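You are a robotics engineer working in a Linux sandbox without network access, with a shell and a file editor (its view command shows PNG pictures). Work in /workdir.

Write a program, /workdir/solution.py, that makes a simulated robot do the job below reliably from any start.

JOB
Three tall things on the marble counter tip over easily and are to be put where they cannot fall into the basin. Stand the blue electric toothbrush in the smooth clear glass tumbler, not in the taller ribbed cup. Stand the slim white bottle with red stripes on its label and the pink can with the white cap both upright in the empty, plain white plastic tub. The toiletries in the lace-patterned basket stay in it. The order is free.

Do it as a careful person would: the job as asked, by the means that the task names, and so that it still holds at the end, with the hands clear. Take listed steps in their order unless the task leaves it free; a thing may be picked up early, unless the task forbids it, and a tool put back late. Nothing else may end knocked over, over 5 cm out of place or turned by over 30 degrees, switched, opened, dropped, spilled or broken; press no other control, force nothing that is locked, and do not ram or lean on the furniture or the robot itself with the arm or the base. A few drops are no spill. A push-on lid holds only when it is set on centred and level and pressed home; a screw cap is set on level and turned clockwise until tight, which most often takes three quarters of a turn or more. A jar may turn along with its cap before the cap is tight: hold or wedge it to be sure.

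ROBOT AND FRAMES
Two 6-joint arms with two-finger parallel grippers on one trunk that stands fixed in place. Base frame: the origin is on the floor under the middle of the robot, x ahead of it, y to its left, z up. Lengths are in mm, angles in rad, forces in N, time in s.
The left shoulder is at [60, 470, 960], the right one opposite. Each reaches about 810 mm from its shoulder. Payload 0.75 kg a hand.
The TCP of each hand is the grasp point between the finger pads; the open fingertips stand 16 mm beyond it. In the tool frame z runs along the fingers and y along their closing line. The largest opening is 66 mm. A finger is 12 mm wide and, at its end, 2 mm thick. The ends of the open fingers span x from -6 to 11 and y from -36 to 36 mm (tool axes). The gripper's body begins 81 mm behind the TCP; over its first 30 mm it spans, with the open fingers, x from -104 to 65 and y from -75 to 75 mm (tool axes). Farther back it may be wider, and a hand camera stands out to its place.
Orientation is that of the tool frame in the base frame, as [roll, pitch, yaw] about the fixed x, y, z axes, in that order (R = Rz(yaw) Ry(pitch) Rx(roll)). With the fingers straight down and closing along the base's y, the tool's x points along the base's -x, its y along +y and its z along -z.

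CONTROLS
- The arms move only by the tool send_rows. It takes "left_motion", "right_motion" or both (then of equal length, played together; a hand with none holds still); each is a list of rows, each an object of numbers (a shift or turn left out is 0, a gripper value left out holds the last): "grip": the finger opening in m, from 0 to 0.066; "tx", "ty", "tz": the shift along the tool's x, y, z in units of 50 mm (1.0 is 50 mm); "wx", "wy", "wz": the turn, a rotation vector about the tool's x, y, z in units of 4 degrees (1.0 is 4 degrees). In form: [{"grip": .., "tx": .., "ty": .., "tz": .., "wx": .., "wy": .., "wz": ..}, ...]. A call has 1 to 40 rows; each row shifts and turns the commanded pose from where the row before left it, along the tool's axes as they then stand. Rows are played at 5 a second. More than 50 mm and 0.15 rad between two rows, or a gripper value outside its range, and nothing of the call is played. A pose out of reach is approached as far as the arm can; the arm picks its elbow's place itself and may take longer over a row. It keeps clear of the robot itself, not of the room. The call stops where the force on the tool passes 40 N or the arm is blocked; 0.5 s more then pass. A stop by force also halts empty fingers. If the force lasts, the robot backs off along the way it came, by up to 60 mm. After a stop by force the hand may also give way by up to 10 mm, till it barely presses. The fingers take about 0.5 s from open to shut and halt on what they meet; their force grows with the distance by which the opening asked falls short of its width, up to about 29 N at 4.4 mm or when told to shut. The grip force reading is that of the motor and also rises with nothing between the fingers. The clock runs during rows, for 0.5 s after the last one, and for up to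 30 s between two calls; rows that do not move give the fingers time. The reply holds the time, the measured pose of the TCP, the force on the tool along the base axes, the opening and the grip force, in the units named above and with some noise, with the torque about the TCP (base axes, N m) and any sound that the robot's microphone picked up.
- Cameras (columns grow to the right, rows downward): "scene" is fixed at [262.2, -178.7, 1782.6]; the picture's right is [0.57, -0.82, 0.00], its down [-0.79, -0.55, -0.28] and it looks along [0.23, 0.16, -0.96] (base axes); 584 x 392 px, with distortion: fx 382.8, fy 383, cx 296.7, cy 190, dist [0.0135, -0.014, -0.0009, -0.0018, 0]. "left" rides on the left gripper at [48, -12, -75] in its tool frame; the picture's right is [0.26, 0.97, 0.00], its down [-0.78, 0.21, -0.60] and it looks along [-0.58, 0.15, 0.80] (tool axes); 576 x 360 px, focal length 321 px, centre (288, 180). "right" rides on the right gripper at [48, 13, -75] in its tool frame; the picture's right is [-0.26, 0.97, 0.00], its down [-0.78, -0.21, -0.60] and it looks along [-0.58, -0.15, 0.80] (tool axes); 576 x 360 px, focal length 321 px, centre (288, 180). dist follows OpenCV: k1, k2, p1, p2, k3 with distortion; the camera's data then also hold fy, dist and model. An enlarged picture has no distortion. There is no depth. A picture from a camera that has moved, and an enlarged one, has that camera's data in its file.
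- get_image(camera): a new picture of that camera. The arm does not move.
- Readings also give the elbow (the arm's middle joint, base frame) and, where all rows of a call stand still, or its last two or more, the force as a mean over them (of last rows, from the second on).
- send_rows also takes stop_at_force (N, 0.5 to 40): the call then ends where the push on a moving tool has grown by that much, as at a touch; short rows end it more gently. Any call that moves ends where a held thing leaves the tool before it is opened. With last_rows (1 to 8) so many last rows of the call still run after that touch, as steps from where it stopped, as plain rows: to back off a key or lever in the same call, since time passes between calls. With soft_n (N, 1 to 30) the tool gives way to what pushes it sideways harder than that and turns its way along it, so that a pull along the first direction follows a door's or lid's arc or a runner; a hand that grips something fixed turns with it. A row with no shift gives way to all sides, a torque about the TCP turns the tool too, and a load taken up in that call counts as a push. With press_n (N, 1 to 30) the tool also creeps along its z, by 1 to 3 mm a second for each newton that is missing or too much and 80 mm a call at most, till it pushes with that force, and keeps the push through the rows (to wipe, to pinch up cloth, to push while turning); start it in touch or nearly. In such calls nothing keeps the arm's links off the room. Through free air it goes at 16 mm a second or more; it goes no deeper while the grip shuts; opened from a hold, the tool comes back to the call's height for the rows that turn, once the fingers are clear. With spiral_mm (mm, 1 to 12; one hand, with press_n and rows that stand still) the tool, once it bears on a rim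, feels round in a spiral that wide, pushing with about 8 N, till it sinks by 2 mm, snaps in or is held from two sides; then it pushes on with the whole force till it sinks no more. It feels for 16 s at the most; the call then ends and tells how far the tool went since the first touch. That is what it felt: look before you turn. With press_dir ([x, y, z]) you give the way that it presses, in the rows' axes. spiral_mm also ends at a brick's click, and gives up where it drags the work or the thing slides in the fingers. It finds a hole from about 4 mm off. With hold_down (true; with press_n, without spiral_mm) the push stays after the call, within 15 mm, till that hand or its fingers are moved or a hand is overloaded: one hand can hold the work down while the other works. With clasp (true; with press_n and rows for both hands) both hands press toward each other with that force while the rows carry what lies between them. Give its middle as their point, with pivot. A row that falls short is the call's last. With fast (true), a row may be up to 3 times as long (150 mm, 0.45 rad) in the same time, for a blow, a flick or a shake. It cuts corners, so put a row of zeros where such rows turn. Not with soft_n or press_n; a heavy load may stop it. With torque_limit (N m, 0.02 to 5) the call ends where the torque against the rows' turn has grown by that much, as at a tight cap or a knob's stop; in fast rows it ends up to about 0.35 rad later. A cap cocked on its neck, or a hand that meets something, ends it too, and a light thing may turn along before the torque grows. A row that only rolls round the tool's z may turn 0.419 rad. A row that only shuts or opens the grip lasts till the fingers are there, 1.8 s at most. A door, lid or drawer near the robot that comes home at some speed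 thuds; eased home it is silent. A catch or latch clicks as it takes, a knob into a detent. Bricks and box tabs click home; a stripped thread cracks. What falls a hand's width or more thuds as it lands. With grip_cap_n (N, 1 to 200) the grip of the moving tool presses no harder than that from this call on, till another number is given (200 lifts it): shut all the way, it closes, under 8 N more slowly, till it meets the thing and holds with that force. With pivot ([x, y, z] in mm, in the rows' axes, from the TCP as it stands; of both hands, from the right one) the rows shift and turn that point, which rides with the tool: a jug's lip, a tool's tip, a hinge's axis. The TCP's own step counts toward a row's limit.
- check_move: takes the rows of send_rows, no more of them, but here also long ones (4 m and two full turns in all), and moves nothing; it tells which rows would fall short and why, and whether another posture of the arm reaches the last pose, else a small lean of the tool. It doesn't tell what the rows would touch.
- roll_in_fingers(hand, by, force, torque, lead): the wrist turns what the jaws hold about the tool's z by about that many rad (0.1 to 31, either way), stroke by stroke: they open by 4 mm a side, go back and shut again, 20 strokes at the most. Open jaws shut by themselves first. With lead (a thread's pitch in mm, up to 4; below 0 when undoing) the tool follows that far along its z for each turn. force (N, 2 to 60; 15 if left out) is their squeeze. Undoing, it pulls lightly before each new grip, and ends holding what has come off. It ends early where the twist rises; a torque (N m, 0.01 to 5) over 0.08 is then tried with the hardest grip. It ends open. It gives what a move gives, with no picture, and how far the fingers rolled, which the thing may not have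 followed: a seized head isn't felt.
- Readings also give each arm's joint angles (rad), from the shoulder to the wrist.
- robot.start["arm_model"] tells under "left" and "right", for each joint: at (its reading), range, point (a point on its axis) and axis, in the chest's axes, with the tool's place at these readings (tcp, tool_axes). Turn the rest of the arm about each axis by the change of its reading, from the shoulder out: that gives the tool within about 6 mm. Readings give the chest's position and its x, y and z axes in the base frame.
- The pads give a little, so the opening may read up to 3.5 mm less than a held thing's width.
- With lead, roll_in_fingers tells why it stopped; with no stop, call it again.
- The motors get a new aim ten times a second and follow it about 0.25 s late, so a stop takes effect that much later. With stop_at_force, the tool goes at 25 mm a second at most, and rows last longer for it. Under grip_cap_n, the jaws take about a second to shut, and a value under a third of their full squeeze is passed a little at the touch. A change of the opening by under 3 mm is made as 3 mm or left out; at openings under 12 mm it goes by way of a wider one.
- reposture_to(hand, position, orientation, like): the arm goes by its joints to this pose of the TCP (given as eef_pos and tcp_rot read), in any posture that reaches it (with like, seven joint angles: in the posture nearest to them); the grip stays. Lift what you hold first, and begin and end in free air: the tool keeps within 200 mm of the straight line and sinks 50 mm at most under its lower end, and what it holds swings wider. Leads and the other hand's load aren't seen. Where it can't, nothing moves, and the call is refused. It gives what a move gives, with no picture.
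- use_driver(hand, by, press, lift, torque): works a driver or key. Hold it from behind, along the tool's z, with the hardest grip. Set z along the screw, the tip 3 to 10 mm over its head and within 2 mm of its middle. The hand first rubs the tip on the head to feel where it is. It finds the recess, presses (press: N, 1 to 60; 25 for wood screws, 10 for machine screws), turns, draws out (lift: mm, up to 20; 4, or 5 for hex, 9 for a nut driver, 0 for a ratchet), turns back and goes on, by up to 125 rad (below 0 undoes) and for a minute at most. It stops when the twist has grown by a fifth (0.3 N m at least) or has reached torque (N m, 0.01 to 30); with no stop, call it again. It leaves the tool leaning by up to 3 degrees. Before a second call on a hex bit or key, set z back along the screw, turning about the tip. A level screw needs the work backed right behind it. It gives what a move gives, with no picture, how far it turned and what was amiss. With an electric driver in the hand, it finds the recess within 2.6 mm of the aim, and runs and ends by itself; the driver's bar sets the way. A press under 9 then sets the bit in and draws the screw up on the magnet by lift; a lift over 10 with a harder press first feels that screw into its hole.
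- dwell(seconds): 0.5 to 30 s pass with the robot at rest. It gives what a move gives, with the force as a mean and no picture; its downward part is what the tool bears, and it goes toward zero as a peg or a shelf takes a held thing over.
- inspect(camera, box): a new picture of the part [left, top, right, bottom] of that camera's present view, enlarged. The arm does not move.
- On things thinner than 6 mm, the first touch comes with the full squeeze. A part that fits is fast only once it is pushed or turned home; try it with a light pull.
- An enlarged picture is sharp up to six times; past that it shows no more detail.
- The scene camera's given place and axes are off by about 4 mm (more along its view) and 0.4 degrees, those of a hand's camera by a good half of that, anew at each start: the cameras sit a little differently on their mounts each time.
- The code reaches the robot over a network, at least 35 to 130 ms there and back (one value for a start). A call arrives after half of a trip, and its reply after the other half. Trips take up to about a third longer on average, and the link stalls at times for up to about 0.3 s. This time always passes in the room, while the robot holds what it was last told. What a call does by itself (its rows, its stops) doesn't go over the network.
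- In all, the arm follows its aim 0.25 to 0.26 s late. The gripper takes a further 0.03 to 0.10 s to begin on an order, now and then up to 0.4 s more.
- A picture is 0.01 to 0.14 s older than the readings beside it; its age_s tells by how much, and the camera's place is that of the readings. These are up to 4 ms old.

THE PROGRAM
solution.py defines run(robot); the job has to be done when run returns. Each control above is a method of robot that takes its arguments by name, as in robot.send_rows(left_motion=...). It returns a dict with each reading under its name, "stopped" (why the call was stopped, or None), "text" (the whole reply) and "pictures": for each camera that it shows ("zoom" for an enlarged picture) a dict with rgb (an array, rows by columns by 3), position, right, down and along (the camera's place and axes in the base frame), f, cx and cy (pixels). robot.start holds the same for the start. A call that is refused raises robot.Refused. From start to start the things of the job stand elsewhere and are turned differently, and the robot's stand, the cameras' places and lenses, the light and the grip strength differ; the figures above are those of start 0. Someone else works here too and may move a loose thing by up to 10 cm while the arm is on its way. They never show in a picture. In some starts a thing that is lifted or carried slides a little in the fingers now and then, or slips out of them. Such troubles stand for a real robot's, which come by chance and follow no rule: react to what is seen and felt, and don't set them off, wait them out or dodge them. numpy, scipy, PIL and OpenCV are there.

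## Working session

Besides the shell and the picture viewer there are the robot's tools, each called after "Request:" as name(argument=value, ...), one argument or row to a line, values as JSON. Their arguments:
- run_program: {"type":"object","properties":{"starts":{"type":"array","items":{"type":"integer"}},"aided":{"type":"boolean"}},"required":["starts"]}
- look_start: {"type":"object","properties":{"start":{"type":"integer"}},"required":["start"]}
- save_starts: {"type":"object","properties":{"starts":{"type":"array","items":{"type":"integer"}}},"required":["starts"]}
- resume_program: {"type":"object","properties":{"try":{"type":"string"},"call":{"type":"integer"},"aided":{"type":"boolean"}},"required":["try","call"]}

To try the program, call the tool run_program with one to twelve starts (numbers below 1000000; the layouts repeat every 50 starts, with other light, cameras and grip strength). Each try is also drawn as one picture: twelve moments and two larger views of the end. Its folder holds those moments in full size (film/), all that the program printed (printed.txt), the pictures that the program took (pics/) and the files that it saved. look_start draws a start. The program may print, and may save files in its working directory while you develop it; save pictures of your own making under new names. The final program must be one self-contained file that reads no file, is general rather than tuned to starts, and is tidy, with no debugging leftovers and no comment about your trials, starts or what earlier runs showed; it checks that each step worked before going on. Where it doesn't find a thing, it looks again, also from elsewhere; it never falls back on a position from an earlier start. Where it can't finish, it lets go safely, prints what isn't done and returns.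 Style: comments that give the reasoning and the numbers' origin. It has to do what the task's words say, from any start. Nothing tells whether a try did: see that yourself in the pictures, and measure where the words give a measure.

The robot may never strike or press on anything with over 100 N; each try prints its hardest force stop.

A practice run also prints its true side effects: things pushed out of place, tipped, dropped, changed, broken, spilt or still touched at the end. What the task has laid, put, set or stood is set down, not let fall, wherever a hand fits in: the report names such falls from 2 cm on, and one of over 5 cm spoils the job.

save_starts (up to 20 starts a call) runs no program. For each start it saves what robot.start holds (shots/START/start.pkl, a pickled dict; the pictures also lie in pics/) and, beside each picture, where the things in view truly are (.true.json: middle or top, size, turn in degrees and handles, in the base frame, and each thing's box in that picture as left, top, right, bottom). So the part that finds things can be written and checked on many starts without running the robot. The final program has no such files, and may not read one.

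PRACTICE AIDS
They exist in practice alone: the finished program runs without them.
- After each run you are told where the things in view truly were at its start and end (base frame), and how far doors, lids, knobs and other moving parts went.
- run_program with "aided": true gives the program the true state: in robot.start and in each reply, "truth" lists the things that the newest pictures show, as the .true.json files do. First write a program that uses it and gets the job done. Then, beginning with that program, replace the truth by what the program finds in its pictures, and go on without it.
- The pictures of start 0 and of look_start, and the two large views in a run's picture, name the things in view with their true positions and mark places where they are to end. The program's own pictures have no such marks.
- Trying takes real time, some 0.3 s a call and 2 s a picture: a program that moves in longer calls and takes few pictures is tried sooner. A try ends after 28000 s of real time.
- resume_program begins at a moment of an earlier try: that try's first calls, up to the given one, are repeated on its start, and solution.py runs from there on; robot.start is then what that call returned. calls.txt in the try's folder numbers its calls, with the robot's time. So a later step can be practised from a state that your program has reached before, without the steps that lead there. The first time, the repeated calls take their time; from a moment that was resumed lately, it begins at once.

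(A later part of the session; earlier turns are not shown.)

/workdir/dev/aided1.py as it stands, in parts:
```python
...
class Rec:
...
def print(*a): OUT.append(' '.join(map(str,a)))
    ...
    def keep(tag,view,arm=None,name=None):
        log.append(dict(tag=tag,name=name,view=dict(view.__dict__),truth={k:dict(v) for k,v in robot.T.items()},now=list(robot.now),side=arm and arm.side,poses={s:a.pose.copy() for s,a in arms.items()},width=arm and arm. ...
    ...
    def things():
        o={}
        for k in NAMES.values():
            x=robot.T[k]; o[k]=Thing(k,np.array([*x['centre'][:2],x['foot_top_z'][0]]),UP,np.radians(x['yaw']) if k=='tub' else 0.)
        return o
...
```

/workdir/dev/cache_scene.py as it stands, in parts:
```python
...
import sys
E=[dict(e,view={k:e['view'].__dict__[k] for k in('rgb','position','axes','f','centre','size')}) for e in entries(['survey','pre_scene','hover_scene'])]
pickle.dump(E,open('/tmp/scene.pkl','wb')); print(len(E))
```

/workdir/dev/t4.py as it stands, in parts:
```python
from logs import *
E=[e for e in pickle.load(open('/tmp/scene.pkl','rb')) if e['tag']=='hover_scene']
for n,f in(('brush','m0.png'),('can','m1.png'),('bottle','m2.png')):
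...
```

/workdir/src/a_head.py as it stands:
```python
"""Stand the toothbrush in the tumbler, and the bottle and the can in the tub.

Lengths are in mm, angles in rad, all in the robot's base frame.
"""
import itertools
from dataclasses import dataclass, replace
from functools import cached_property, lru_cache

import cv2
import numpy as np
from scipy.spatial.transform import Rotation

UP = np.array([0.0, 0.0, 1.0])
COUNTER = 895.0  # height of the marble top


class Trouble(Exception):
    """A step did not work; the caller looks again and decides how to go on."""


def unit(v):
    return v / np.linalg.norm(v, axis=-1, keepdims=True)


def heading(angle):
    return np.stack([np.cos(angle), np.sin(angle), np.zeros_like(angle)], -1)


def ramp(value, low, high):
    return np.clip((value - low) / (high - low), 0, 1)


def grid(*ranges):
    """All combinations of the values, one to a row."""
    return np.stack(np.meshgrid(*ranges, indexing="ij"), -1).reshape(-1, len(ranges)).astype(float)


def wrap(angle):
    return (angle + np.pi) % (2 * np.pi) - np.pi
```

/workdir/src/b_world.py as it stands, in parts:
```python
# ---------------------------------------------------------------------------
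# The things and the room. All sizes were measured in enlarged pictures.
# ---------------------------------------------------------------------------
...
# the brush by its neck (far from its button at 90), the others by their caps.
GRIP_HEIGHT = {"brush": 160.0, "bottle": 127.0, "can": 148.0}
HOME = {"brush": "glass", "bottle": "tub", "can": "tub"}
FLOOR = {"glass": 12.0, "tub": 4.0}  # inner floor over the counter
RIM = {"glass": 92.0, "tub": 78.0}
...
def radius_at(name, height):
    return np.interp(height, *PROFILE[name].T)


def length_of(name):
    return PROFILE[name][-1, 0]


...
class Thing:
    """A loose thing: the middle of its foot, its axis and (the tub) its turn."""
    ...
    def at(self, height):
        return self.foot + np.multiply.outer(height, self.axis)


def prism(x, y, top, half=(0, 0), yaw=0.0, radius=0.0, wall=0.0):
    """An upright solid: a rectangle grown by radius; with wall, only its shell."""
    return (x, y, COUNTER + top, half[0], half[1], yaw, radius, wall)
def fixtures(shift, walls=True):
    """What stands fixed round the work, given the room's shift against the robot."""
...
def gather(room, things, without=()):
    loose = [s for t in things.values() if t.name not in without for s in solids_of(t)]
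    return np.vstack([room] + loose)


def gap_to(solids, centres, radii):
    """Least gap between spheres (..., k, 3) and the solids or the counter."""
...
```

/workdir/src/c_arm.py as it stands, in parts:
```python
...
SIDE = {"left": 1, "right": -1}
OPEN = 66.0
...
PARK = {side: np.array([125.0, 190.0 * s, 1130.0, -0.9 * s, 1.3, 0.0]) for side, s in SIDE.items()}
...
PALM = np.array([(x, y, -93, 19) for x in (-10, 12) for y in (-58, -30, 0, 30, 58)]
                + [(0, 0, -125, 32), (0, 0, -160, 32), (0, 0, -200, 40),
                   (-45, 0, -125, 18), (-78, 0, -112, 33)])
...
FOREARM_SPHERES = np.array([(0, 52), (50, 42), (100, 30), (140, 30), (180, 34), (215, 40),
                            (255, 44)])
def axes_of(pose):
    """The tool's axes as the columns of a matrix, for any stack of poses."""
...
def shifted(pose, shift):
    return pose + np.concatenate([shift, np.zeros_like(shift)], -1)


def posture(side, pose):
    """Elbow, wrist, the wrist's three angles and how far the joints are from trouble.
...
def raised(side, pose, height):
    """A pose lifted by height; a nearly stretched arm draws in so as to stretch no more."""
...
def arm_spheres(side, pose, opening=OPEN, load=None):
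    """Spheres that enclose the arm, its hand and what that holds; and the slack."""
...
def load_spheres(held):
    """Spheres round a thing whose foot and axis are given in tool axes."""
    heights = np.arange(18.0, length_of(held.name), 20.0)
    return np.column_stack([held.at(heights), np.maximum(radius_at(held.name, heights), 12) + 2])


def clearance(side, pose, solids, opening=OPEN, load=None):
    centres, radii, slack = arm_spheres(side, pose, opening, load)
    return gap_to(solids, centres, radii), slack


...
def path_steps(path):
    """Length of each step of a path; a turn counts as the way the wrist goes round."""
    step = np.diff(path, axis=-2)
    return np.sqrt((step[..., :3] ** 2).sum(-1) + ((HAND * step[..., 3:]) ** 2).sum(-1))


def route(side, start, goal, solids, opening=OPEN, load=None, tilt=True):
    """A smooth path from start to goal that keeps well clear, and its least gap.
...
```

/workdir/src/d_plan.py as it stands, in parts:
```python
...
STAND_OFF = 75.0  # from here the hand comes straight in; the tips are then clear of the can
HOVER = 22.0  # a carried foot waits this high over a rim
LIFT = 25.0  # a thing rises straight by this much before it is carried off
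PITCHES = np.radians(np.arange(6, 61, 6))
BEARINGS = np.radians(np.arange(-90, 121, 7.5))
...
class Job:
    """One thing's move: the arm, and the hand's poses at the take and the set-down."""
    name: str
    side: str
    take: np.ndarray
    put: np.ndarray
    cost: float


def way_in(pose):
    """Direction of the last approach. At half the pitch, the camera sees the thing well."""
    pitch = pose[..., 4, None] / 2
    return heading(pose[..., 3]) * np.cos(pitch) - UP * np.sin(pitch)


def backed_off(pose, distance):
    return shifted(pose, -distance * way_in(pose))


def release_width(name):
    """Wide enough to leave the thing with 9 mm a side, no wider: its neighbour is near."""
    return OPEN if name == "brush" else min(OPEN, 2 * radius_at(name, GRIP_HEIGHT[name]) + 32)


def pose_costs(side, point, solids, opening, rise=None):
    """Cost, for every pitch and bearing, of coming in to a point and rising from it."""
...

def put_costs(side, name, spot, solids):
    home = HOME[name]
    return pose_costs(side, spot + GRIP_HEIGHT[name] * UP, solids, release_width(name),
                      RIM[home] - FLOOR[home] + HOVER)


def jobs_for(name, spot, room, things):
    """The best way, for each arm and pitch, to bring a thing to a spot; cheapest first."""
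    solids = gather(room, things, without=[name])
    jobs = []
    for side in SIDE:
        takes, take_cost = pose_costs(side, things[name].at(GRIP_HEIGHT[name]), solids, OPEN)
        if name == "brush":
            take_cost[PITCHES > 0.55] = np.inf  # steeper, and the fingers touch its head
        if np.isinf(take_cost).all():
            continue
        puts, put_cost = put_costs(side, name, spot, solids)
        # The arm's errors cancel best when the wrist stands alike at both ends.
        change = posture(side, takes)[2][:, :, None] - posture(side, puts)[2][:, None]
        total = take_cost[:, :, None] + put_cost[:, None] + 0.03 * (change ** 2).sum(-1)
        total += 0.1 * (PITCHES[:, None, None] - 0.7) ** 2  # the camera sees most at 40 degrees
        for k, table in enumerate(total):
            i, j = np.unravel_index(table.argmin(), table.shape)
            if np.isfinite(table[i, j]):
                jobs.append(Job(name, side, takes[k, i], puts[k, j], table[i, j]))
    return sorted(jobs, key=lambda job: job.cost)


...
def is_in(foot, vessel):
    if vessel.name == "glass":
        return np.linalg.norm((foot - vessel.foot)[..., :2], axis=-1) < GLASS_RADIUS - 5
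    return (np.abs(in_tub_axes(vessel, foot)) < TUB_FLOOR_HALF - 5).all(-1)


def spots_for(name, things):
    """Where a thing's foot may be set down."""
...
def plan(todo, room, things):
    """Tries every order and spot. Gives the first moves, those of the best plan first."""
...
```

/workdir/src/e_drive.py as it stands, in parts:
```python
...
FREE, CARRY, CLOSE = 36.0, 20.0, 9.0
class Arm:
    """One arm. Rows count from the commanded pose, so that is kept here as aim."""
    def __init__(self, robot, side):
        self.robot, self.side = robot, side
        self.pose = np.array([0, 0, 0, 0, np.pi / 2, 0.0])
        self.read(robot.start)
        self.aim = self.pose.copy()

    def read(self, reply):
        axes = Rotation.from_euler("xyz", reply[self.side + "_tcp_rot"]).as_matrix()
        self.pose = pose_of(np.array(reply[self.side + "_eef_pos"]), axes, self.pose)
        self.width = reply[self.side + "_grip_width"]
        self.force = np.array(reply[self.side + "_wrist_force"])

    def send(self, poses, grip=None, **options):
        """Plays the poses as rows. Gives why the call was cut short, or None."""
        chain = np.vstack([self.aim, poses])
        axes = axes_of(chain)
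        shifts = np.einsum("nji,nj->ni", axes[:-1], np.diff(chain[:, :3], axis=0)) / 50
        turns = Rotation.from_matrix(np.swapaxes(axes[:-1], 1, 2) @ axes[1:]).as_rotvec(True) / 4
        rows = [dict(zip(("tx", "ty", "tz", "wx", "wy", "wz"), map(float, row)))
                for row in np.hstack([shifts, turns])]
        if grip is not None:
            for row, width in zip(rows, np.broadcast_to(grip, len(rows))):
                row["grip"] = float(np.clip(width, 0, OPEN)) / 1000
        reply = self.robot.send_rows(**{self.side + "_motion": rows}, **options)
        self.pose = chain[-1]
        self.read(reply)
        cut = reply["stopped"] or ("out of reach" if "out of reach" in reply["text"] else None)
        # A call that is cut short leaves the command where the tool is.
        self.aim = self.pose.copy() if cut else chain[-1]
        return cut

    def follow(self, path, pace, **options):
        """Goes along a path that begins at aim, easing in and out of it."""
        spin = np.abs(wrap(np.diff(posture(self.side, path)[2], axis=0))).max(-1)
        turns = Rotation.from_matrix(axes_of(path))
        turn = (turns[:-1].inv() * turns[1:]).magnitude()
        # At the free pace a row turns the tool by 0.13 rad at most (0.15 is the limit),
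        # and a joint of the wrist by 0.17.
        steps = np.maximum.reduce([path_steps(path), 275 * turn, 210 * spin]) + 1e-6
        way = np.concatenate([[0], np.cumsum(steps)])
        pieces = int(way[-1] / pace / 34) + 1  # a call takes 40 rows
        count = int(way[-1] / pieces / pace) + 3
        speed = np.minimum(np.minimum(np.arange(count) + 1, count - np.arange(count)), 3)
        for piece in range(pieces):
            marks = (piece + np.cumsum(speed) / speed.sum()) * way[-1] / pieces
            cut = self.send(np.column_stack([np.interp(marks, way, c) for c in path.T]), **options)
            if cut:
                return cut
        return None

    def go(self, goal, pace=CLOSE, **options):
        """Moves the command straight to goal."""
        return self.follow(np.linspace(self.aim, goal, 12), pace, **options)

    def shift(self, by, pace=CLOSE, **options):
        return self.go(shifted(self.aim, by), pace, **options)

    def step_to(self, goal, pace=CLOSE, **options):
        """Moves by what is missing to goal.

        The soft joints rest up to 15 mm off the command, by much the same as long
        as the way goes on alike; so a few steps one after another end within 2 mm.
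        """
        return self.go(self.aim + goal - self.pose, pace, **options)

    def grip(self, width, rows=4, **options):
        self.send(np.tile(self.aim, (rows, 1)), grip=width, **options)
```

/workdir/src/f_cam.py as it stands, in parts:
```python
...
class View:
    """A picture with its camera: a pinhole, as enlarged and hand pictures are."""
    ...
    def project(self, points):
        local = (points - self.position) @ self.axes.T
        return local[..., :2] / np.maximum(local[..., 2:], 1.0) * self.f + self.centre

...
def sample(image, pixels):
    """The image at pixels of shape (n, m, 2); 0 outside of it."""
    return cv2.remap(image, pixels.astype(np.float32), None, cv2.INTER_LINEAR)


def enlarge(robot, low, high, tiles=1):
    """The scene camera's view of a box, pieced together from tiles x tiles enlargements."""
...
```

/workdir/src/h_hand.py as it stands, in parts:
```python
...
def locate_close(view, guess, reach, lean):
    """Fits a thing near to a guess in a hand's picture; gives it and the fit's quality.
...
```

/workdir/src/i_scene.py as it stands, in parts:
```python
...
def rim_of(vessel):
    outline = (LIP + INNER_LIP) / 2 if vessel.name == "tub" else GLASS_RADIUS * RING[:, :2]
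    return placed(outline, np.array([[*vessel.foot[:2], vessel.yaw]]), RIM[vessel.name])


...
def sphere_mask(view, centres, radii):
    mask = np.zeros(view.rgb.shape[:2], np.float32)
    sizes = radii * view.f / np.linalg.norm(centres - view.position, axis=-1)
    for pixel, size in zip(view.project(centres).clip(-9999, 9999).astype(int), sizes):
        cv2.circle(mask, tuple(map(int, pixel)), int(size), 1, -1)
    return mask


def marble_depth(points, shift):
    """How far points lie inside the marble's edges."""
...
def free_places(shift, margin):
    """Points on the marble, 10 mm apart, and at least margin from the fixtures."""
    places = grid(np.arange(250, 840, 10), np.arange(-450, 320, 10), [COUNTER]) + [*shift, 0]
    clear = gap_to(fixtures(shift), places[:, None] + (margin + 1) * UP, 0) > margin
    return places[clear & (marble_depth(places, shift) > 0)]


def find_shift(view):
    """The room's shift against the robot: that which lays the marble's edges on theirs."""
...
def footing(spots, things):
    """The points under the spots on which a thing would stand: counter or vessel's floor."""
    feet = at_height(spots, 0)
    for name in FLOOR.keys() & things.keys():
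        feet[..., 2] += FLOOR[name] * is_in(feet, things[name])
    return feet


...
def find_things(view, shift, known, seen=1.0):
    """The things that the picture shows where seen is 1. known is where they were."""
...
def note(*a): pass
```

```bash
cd /workdir; python - <<'E'
p='src/d_plan.py'; s=open(p).read()
s=s.replace('''    take: np.ndarray
    put: np.ndarray
    cost: float
''','''    take: np.ndarray
    put: np.ndarray
    cost: float

    @property
    def spot(self):
        """Where the foot is to stand."""
        return self.put[:3] - GRIP_HEIGHT[self.name] * UP
''')
s=s.replace('''def put_costs(side, name, spot, solids):
    home = HOME[name]
    return pose_costs(side, spot + GRIP_HEIGHT[name] * UP, solids, release_width(name),
                      RIM[home] - FLOOR[home] + HOVER)
''','''def rise_over(name, spot):
    """How far over a spot the foot has to come in: more in a vessel than on the counter."""
    return LIFT if spot[2] < COUNTER + 1 else COUNTER + RIM[HOME[name]] + HOVER - spot[2]


def put_costs(side, name, spot, solids):
    return pose_costs(side, spot + GRIP_HEIGHT[name] * UP, solids, release_width(name),
                      rise_over(name, spot))


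def wrist_change(side, first, second):
    """A cost, for the arm's errors cancel best when the wrist stands alike at both ends."""
    return 0.03 * ((posture(side, first)[2] - posture(side, second)[2]) ** 2).sum(-1)


def redirected(job, spots, solids):
    """The job with the best of other spots for its end, or None if none is in reach."""
    row = np.abs(PITCHES - job.take[4]).argmin()
    options = []
    for spot in spots:
        puts, costs = (table[row] for table in put_costs(job.side, job.name, spot, solids))
        costs = costs + wrist_change(job.side, job.take, puts)
        options.append(replace(job, put=puts[costs.argmin()], cost=costs.min()))
    return min((o for o in options if o.cost < TOO_TIGHT), key=lambda o: o.cost, default=None)
''')
s=s.replace('''        # The arm's errors cancel best when the wrist stands alike at both ends.
        change = posture(side, takes)[2][:, :, None] - posture(side, puts)[2][:, None]
        total = take_cost[:, :, None] + put_cost[:, None] + 0.03 * (change ** 2).sum(-1)
''','''        total = take_cost[:, :, None] + put_cost[:, None]
        total += wrist_change(side, takes[:, :, None], puts[:, None])
''').replace("if np.isfinite(table[i, j]):","if table[i, j] < TOO_TIGHT:")
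s=s.replace('''PITCHES = np''','''TOO_TIGHT = 4.0  # a cost at which the hand would surely brush something
PITCHES = np''')
open(p,'w').write(s)
p='src/b_world.py'; s=open(p).read()
s=s.replace('"can": 148.0}','"can": 140.0}')
s=s.replace('''        return self.foot + np.multiply.outer(height, self.axis)
''','''        return self.foot + np.multiply.outer(height, self.axis)

    def moved(self, by):
        return replace(self, foot=self.foot + by)
''')
open(p,'w').write(s)
p='src/a_head.py'; s=open(p).read()
s=s.replace('''def ramp(''','''def turned(vector, angle):
    """A vector turned about the vertical."""
    return Rotation.from_rotvec(angle * UP).apply(vector)


def ramp(''')
open(p,'w').write(s)
p='src/e_drive.py'; s=open(p).read()
s=s.replace('''        self.aim = self.pose.copy()

    def read''','''        self.aim = self.pose.copy()
        self.error = np.zeros(3)  # from the scene camera's places to the arm's readings

    def read''')
s=s.replace('''        self.force = np.array(reply[self.side + "_wrist_force"])
''','''
    def picture(self):
        reply = self.robot.get_image(camera=self.side)
        self.read(reply)
        return View(reply["pictures"][self.side])

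    def in_tool_axes(self, thing):
        axes = axes_of(self.pose)
        return Thing(thing.name, (thing.foot - self.pose[:3]) @ axes, thing.axis @ axes)

    def in_base_axes(self, held):
        axes = axes_of(self.pose)
        return Thing(held.name, self.pose[:3] + axes @ held.foot, axes @ held.axis)
''')
s=s.replace('''        """Plays the poses as rows. Gives why the call was cut short, or None."""''','''        """Plays the poses as rows."""''')
s=s.replace('''        self.aim = self.pose.copy() if cut else chain[-1]
        return cut
''','''        self.aim = self.pose.copy() if cut else chain[-1]
        if cut:
            raise Stopped(f"the {self.side} arm was stopped: {cut}")
''')
s=s.replace('''            cut = self.send(np.column_stack([np.interp(marks, way, c) for c in path.T]), **options)
            if cut:
                return cut
        return None
''','''            self.send(np.column_stack([np.interp(marks, way, c) for c in path.T]), **options)
''')
s=s.replace("return self.follow(","self.follow(").replace("return self.go(","self.go(")
s=s.replace('''    def grip(self, width, rows=4, **options):
        self.send(np.tile(self.aim, (rows, 1)), grip=width, **options)
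''','''    def grip(self, width, rows):
        """Brings the fingers to a width by degrees, so that they don't knock."""
        self.send(np.tile(self.aim, (rows + 1, 1)), np.linspace(self.width, width, rows)[[*range(rows), -1]])
''')
open(p,'w').write(s)
p='src/a_head.py'; s=open(p).read()
s=s.replace('''def unit(''','''class Stopped(Trouble):
    """The robot cut a move short."""


def unit(''')
open(p,'w').write(s)
E
cat > src/k_work.py <<'E'
# ---------------------------------------------------------------------------
# The work
# ---------------------------------------------------------------------------

# How far a hand's camera searches (sideways, along, away): at first by the arm's whole
# error, then by what that changes in a short step.
WIDE, NARROW = (33, 24, 25), (9, 9, 9)
SIGHTED = 0.11  # least quality of a fit in a hand's picture
EMPTY = 2.5  # a smaller opening holds nothing; the brush's neck reads 4 at the least
# High over the counter's front edge, whence the hands' cameras look down on it.
LOOKOUT = {side: np.array([280.0, 130.0 * s, 1180.0, -0.1 * s, 1.35, 0.0])
           for side, s in SIDE.items()}


@dataclass
class Hold:
    """A thing in the fingers (in tool axes), now and as it was taken, at which pose."""
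    thing: Thing
    first: Thing
    taken: np.ndarray
    offset: np.ndarray  # from its foot, as the scene camera had it, to the TCP as read

    @property
    def slide(self):
        return (self.first.foot - self.thing.foot) @ self.first.axis

    def pose_for(self, job):
        """The pose, as the arm reads it, at which the foot stands on the job's spot."""
        pose = np.array([0, 0, 0, job.put[3], *self.taken[4:]])
        # The arm's share of the error turns with the hand, the scene camera's does not.
        offset = turned(self.offset, 0.7 * (pose[3] - self.taken[3]))
        pose[:3] = job.spot + offset - axes_of(pose) @ (self.thing.foot - self.first.foot)
        return pose


def grasp_pose(like, seen):
    """The pose nearest to like whose fingers close square on a thing."""
    under, across, ahead = axes_of(like).T
    # The brush's neck goes a little deeper in, to lie well within the pads.
    point = seen.at(GRIP_HEIGHT[seen.name]) + 3 * (seen.name == "brush") * heading(like[3])
    return np.array([*point, *like[3:5], np.arctan((across @ seen.axis) / (under @ seen.axis))])


class Work:
    def __init__(self, robot):
        self.robot = robot
        self.arms = {side: Arm(robot, side) for side in SIDE}
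        self.scene_camera = View(robot.start["pictures"]["scene"])
        self.shift = None
        self.things = {}
        self.failed = []

    # -- Looking ------------------------------------------------------------

    def counter_view(self):
        """All of the counter that a thing may be on, with room for any shift at first."""
        if self.shift is None:
            return enlarge(self.robot, (300, -450, COUNTER), (820, 430, COUNTER + 220), tiles=2)
        x, y = self.shift
        return enlarge(self.robot, (x + 290, y - 370, COUNTER), (x + 810, y + 320, COUNTER + 220), 2)

    def survey(self):
        """Finds everything afresh, with the arms out of the way."""
        self.park()
        view = self.counter_view()
        if self.shift is None:
            self.shift = find_shift(view)
        known, self.things = self.things, find_things(view, self.shift, self.things)
        keep("survey", view, self)
        for arm in self.arms.values():
            if len(self.things) < len(ENOUGH):
                self.look_with(arm, known)

    def look_with(self, arm, known):
        """Adds what a hand's camera finds of the missing things."""
        try:
            self.travel(arm, LOOKOUT[arm.side], self.solids(arm), FREE)
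        except Trouble:
            return
        view = arm.picture()
        keep("lookout", view, self, arm)
        hand = [part[len(FOREARM_SPHERES) + len(PALM) + 1:] for part in arm_spheres(arm.side, arm.pose)[:2]]
        # This camera is off by some degrees, which shows as another shift of the room.
        shift = find_shift(view)
        error = np.array([*(shift - self.shift), 0])
        expected = {name: thing.moved(error) for name, thing in {**known, **self.things}.items()}
        found = find_things(view, shift, expected, 1 - sphere_mask(view, *hand))
        both = [found[name].foot - self.things[name].foot for name in found.keys() & self.things.keys()]
        error = np.median(both + [error], 0) * [1, 1, 0]
        self.things = {**{name: thing.moved(-error) for name, thing in found.items()}, **self.things}
        self.park()

    def free_view(self, view, arm, pose, load=None):
        """1 where the arm, at a pose, hides nothing in the scene camera's picture."""
        centres, radii, _ = arm_spheres(arm.side, pose, arm.width, load)
        return 1 - sphere_mask(view, centres - arm.error, radii + 10)

    def check_unmoved(self, arm):
        view = self.counter_view()
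        now = find_things(view, self.shift, self.things, self.free_view(view, arm, arm.pose))
        keep("pre_scene", view, self, arm)
        moved = [name for name in now.keys() & self.things.keys()
                 if np.linalg.norm(now[name].foot - self.things[name].foot) > 18]
        if moved:
            self.things.update({name: now[name] for name in moved})
            raise Trouble(f"the {' and the '.join(moved)} moved")

    def vessel_moved(self, arm, hold):
        """Looks at the vessel that the thing is going into, and notes where it is now."""
        old = self.things[HOME[hold.thing.name]]
        view = enlarge(self.robot, old.foot - (170, 170, -40), old.foot + (170, 170, 100))
        seen = self.free_view(view, arm, arm.pose, load_spheres(hold.thing))
        places = free_places(self.shift, 30)
        places = places[np.linalg.norm(places - old.foot, axis=-1) < 135]
        new, score = FINDERS[old.name](view, places, seen)
        note("watch " + old.name, score, new, sample(seen, view.project(rim_of(old))).mean())
        keep("hover_scene", view, self, arm)
        if score < ENOUGH[old.name]:
            if sample(seen, view.project(rim_of(old))).mean() > 0.6:
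                raise Trouble(f"the {old.name} is no longer where it was")
            return False
        turn = wrap(2 * (new.yaw - old.yaw)) / 2
        if np.linalg.norm(new.foot - old.foot) < 7 and abs(turn) < 0.1:
            return False
        for name, thing in self.things.items():
            if name in HOME and is_in(thing.foot, old):
                self.things[name] = replace(thing, foot=new.foot + turned(thing.foot - old.foot, turn))
        self.things[old.name] = new
        return True

    def sight(self, arm, guess, reach):
        view = arm.picture()
        seen, quality = locate_close(view, guess, reach, lean=0.12)
        note("sight", quality, seen, seen.at(GRIP_HEIGHT[seen.name]) - guess.at(GRIP_HEIGHT[seen.name]))
        keep("sight", view, self, arm, seen)
        if quality < SIGHTED:
            raise Trouble(f"the {guess.name} is not before the fingers")
        return seen

    def check_hold(self, arm, hold):
        """Looks whether the thing is still there, and notes how it has slid and swung."""
        view, name = arm.picture(), hold.thing.name
        if arm.width < EMPTY:
            raise Trouble(f"the {name} slipped out")
        # It can only have slid down, and no farther than to its top.
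        room = (length_of(name) - GRIP_HEIGHT[name]) / 2
        guess = arm.in_base_axes(hold.first.moved((3 - room) * hold.first.axis))
        seen, quality = locate_close(view, guess, (3, room + 6, 9), lean=0.08)
        keep("held", view, self, arm, seen)
        if quality > SIGHTED:
            seen = arm.in_tool_axes(seen)
            # It turns about the pads; a lean under 3 degrees is the fit's own noise.
            axis = seen.axis if np.linalg.norm(seen.axis - hold.first.axis) > 0.05 else hold.first.axis
            pivot = hold.first.at(-hold.first.foot @ hold.first.axis)
            hold.thing = Thing(name, pivot + (seen.foot @ seen.axis) * axis, axis)
        note("hold", quality, hold.thing, hold.slide, np.degrees(hold.thing.axis - hold.first.axis), arm.width)

    # -- Moving -------------------------------------------------------------

    def solids(self, arm, without=()):
        """What is in the way, placed as this arm's readings have it."""
        solids = gather(fixtures(self.shift), self.things, without)
        solids[:, :3] += arm.error
        return solids

    def way(self, arm, goal, solids, hold=None, urgent=False):
        """A clear path from where the tool is; a held thing stays upright on it."""
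        load = load_spheres(hold.thing) if hold else None
        opening = arm.width if hold else OPEN
        path, gap = route(arm.side, arm.pose, goal, solids, opening, load, tilt=not hold)
        ends = clearance(arm.side, path[[0, -1]], solids, opening, load)[0]
        note("way", gap, None, ends)
        if gap < min(5, ends.min() - 3) and not urgent:
            raise Trouble("there is no clear way")
        return path

    def follow(self, arm, path, pace, **options):
        # The command leads the tool. That lead is given up on the way, but for some of
        # its upward part, as an arm that hangs low may go on doing so.
        lead = arm.aim - path[0]
        kept = shifted(np.zeros(6), np.clip(lead[2], 0, 12) * UP * (pace == CARRY))
        arm.follow(path + np.linspace(lead, kept, len(path)), pace, **options)

    def travel(self, arm, goal, solids, pace, urgent=False):
        self.follow(arm, self.way(arm, goal, solids, urgent=urgent), pace, grip=OPEN)

    def park(self):
        for side, arm in self.arms.items():
            for _ in range(3):
                if path_steps(np.array([arm.pose, PARK[side]]))[0] < 70:
                    break
                try:
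                    if self.shift is None:
                        # Nothing has been seen yet: first back from the counter, over all on it.
                        x, y, z, yaw, _, roll = arm.aim
                        arm.go(np.array([x - 70, y, max(z, PARK[side][2]), yaw, 1.4, roll]), FREE)
                        arm.go(PARK[side], FREE, grip=OPEN)
                    else:
                        self.travel(arm, PARK[side], self.solids(arm), FREE, urgent=True)
                except Stopped as stop:
                    print(stop)
            arm.error = np.zeros(3)

    def rise(self, arm, height):
        """Goes straight up. Friction may swallow the first 35 mm of the command."""
        goal = raised(arm.side, arm.pose, height + 5)
        for _ in range(4):
            arm.step_to(goal)
            trace("rise", arm)
            if arm.pose[2] > goal[2] - 10:
                return
        raise Trouble("the arm does not rise")

    def withdraw(self, arm, width):
        """Opens, and draws the fingers back the way they came in."""
        arm.grip(width, rows=4)
        trace("open", arm)
        # A little upward, since friction lets the hand sag as it draws in.
        arm.shift(8 * UP - STAND_OFF * way_in(arm.pose))
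        trace("back", arm)

    # -- Taking and setting down --------------------------------------------

    def approach(self, arm, job):
        """Brings the open fingers round a thing, steered by the hand's camera."""
        seen, reach = self.things[job.name], WIDE
        height = GRIP_HEIGHT[job.name]
        # At 42 mm the tips are still clear of the can; at 16 they are beside its middle.
        for distance in (42, 42, 16, 0, 0, 0, None):
            seen = self.sight(arm, seen, reach)
            arm.error = seen.at(height) - self.things[job.name].at(height)
            goal = grasp_pose(job.take, seen)
            miss = (backed_off(goal, distance or 0) - arm.pose)
            reach = NARROW
            trace("approach", arm, miss)
            ahead, aside, up = np.abs(turned(miss[:3], -goal[3]))
            there = aside < 3 and ahead < 4 and up < 5 and abs(miss[5]) < 0.03
            if distance is None or (there and not distance):
                if aside > 6 or ahead > 8 or up > 9:
                    raise Trouble("the hand does not get to its place")
                return seen
            if not there:
                arm.step_to(backed_off(goal, distance))

    def take(self, arm, job):
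        self.travel(arm, backed_off(job.take, STAND_OFF), self.solids(arm), FREE)
        self.check_unmoved(arm)
        try:
            seen = self.approach(arm, job)
            # Closing centres the thing between the pads and sets it square to them.
            held = arm.in_tool_axes(seen)
            axis = unit(held.axis * [1, 0, 1])
            point = held.at(GRIP_HEIGHT[job.name])
            held = Thing(job.name, point * [1, 0, 1] - GRIP_HEIGHT[job.name] * axis, axis)
            taken = shifted(arm.pose, point[1] * axes_of(arm.pose)[:, 1])
            arm.grip(0, rows=8)
            trace("shut", arm)
            width = 2 * radius_at(job.name, GRIP_HEIGHT[job.name])
            if not max(width - 8, EMPTY) < arm.width < width + 9:
                raise Trouble(f"the fingers did not close on the {job.name}")
        except Trouble:
            self.withdraw(arm, OPEN)
            raise
        return Hold(held, held, taken, taken[:3] - self.things[job.name].foot)

    def carry(self, arm, job, hold):
        """Brings the thing over the job's spot; gives the job, which a moved vessel changes."""
        to_vessel, looked, stops = job.spot[2] > COUNTER + 1, False, 0
        for _ in range(8):
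            hover = shifted(hold.pose_for(job), rise_over(job.name, job.spot) * UP)
            if path_steps(np.array([arm.pose, hover]))[0] < 30:
                return job
            hover = within_reach(arm.side, hover)
            path = self.way(arm, hover, self.solids(arm, [job.name]), hold)
            if to_vessel and not looked:
                path, looked = path[:self.last_look(arm, hold, path) + 1], True
            try:
                if len(path) > 1:
                    self.follow(arm, path, CARRY)
            except Stopped as stop:
                stops += 1
                if stops > 2 or arm.width < EMPTY:
                    raise
                print(stop)
            trace("carried", arm)
            self.check_hold(arm, hold)
            if to_vessel and self.vessel_moved(arm, hold):
                solids = gather(fixtures(self.shift), self.things, [job.name])
                job, looked = redirected(job, spots_for(job.name, self.things), solids), False
                if job is None:
                    raise Trouble("the vessel has moved out of this hand's reach")
        raise Trouble("the hand does not get to its place")

    def last_look(self, arm, hold, path):
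        """The last point of a path, short of the rim, at which the vessel is in sight."""
        vessel, load = self.things[HOME[hold.thing.name]], load_spheres(hold.thing)
        rim = self.scene_camera.project(rim_of(vessel))
        for index in range(len(path) - 1, 0, -3):
            foot = path[index, :3] + axes_of(path[index]) @ hold.thing.foot - arm.error
            near = np.linalg.norm((rim_of(vessel) - foot)[..., :2], axis=-1).min() < 40
            if not near and not is_in(foot, vessel):
                if sample(self.free_view(self.scene_camera, arm, path[index], load), rim).mean() > 0.6:
                    return index
        return 0

    def lower(self, arm, job, hold):
        """Lowers the thing until it stands: the command goes on, the soft arm does not."""
        goal, pushed = hold.pose_for(job), 0.0
        for _ in range(30):
            left = arm.pose[2] - goal[2]
            # Higher up, a halt may be friction; 40 mm of push are 16 N.
            if pushed > (14 if left < 10 else 40) or left < -20:
                break
            step = (goal - arm.pose) * (0.7 if left > 6 and not pushed else 0)
            step[2] = -np.clip(left / 2.5, 5, 16)
            height = arm.pose[2]
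            arm.go(arm.aim + step)
            sunk = height - arm.pose[2]
            pushed = 0.0 if sunk > -0.3 * step[2] else pushed - step[2] - sunk
            trace("lower", arm, arm.pose - goal, pushed)
        arm.shift(pushed * UP)  # else the hand would drop as it lets go
        self.check_hold(arm, hold)
        left = arm.pose[2] - hold.pose_for(job)[2]
        if not pushed or abs(left) > 17:
            raise Trouble(f"the {job.name} does not come to stand at its place")

    def set_down(self, arm, job, hold):
        job = self.carry(arm, job, hold)
        self.lower(arm, job, hold)
        guess = arm.in_base_axes(hold.thing)
        self.things[job.name] = Thing(job.name, job.spot, UP)
        self.withdraw(arm, release_width(job.name))
        return guess

    def set_aside(self, arm, job, hold):
        """Stands the thing on the nearest free marble, or else lets go of it where it rests."""
        try:
            if arm.width > EMPTY:
                origin = self.things[job.name].foot
                foot = arm.in_base_axes(hold.thing).foot - arm.error
                solids = gather(fixtures(self.shift), self.things, [job.name])
                places = np.vstack([origin * [1, 1, 0] + COUNTER * UP, free_places(self.shift, 50)])
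                roomy = gap_to(solids, places[:, None] + 45 * UP, 0) > 36
                places = places[roomy & (marble_depth(places, self.shift) > 28)]
                nearest = np.argsort(np.linalg.norm(places - origin, axis=-1))
                aside = next(filter(None, (redirected(job, [p], solids) for p in places[nearest[:300:5]])), None)
                if aside is None:
                    raise Trouble("there is no free place in reach")
                if gap_to(solids, foot[None] + 5 * UP, 0) < 40 and not is_in(aside.spot, foot):
                    pass
                self.set_down(arm, aside, hold)
                return
        except Trouble as trouble:
            print(trouble)
        foot = arm.in_base_axes(hold.thing).foot - arm.error
        self.things[job.name] = Thing(job.name, footing(foot, self.things), UP)
        self.withdraw(arm, OPEN)

    def move(self, job):
        arm = self.arms[job.side]
        hold = self.take(arm, job)
        try:
            self.rise(arm, LIFT)
            self.check_hold(arm, hold)
            # So near the counter, a new grip costs little; a second slide could lose it.
            if hold.slide > 8 and sum(other.name == job.name for other in self.failed) < 2:
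                raise Trouble(f"the {job.name} slid in the fingers")
            guess = self.set_down(arm, job, hold)
        except Trouble:
            self.set_aside(arm, job, hold)
            raise
        seen = self.sight(arm, guess, (20, 12, 20))

    # -- The whole job ------------------------------------------------------

    def undone(self):
        return [name for name, home in HOME.items()
                if not ({name, home} <= self.things.keys()
                        and is_in(self.things[name].foot, self.things[home]))]

    def next_job(self):
        todo = [name for name in self.undone() if {name, HOME[name]} <= self.things.keys()]

        def cost(job):
            # What has gone wrong is rather tried another way.
            alike = [(o.name, o.side, o.take[4]) == (job.name, job.side, job.take[4])
                     for o in self.failed]
            return job.cost + 0.15 * sum(alike) ** 2

        return min(plan(todo, fixtures(self.shift), self.things), key=cost, default=None)

    def do(self):
        self.survey()
        idle = 0
        while self.undone() and len(self.failed) < 9 and idle < 3:
            job = self.next_job()
            if job is None:
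                idle += 1
            else:
                note("JOB " + job.name + " " + job.side, job.cost, None, job.take[:3], np.degrees(job.take[3:5]), job.put[:3], np.degrees(job.put[3]))
                try:
                    self.move(job)
                except Trouble as trouble:
                    print(f"{trouble}; looking again")
                    self.failed.append(job)
            self.survey()
        for name in self.undone():
            print(f"Not done: the {name} is not seen standing in the {HOME[name]}.")


def run(robot):
    Work(robot).do()
E
```

```text
(no output)
```

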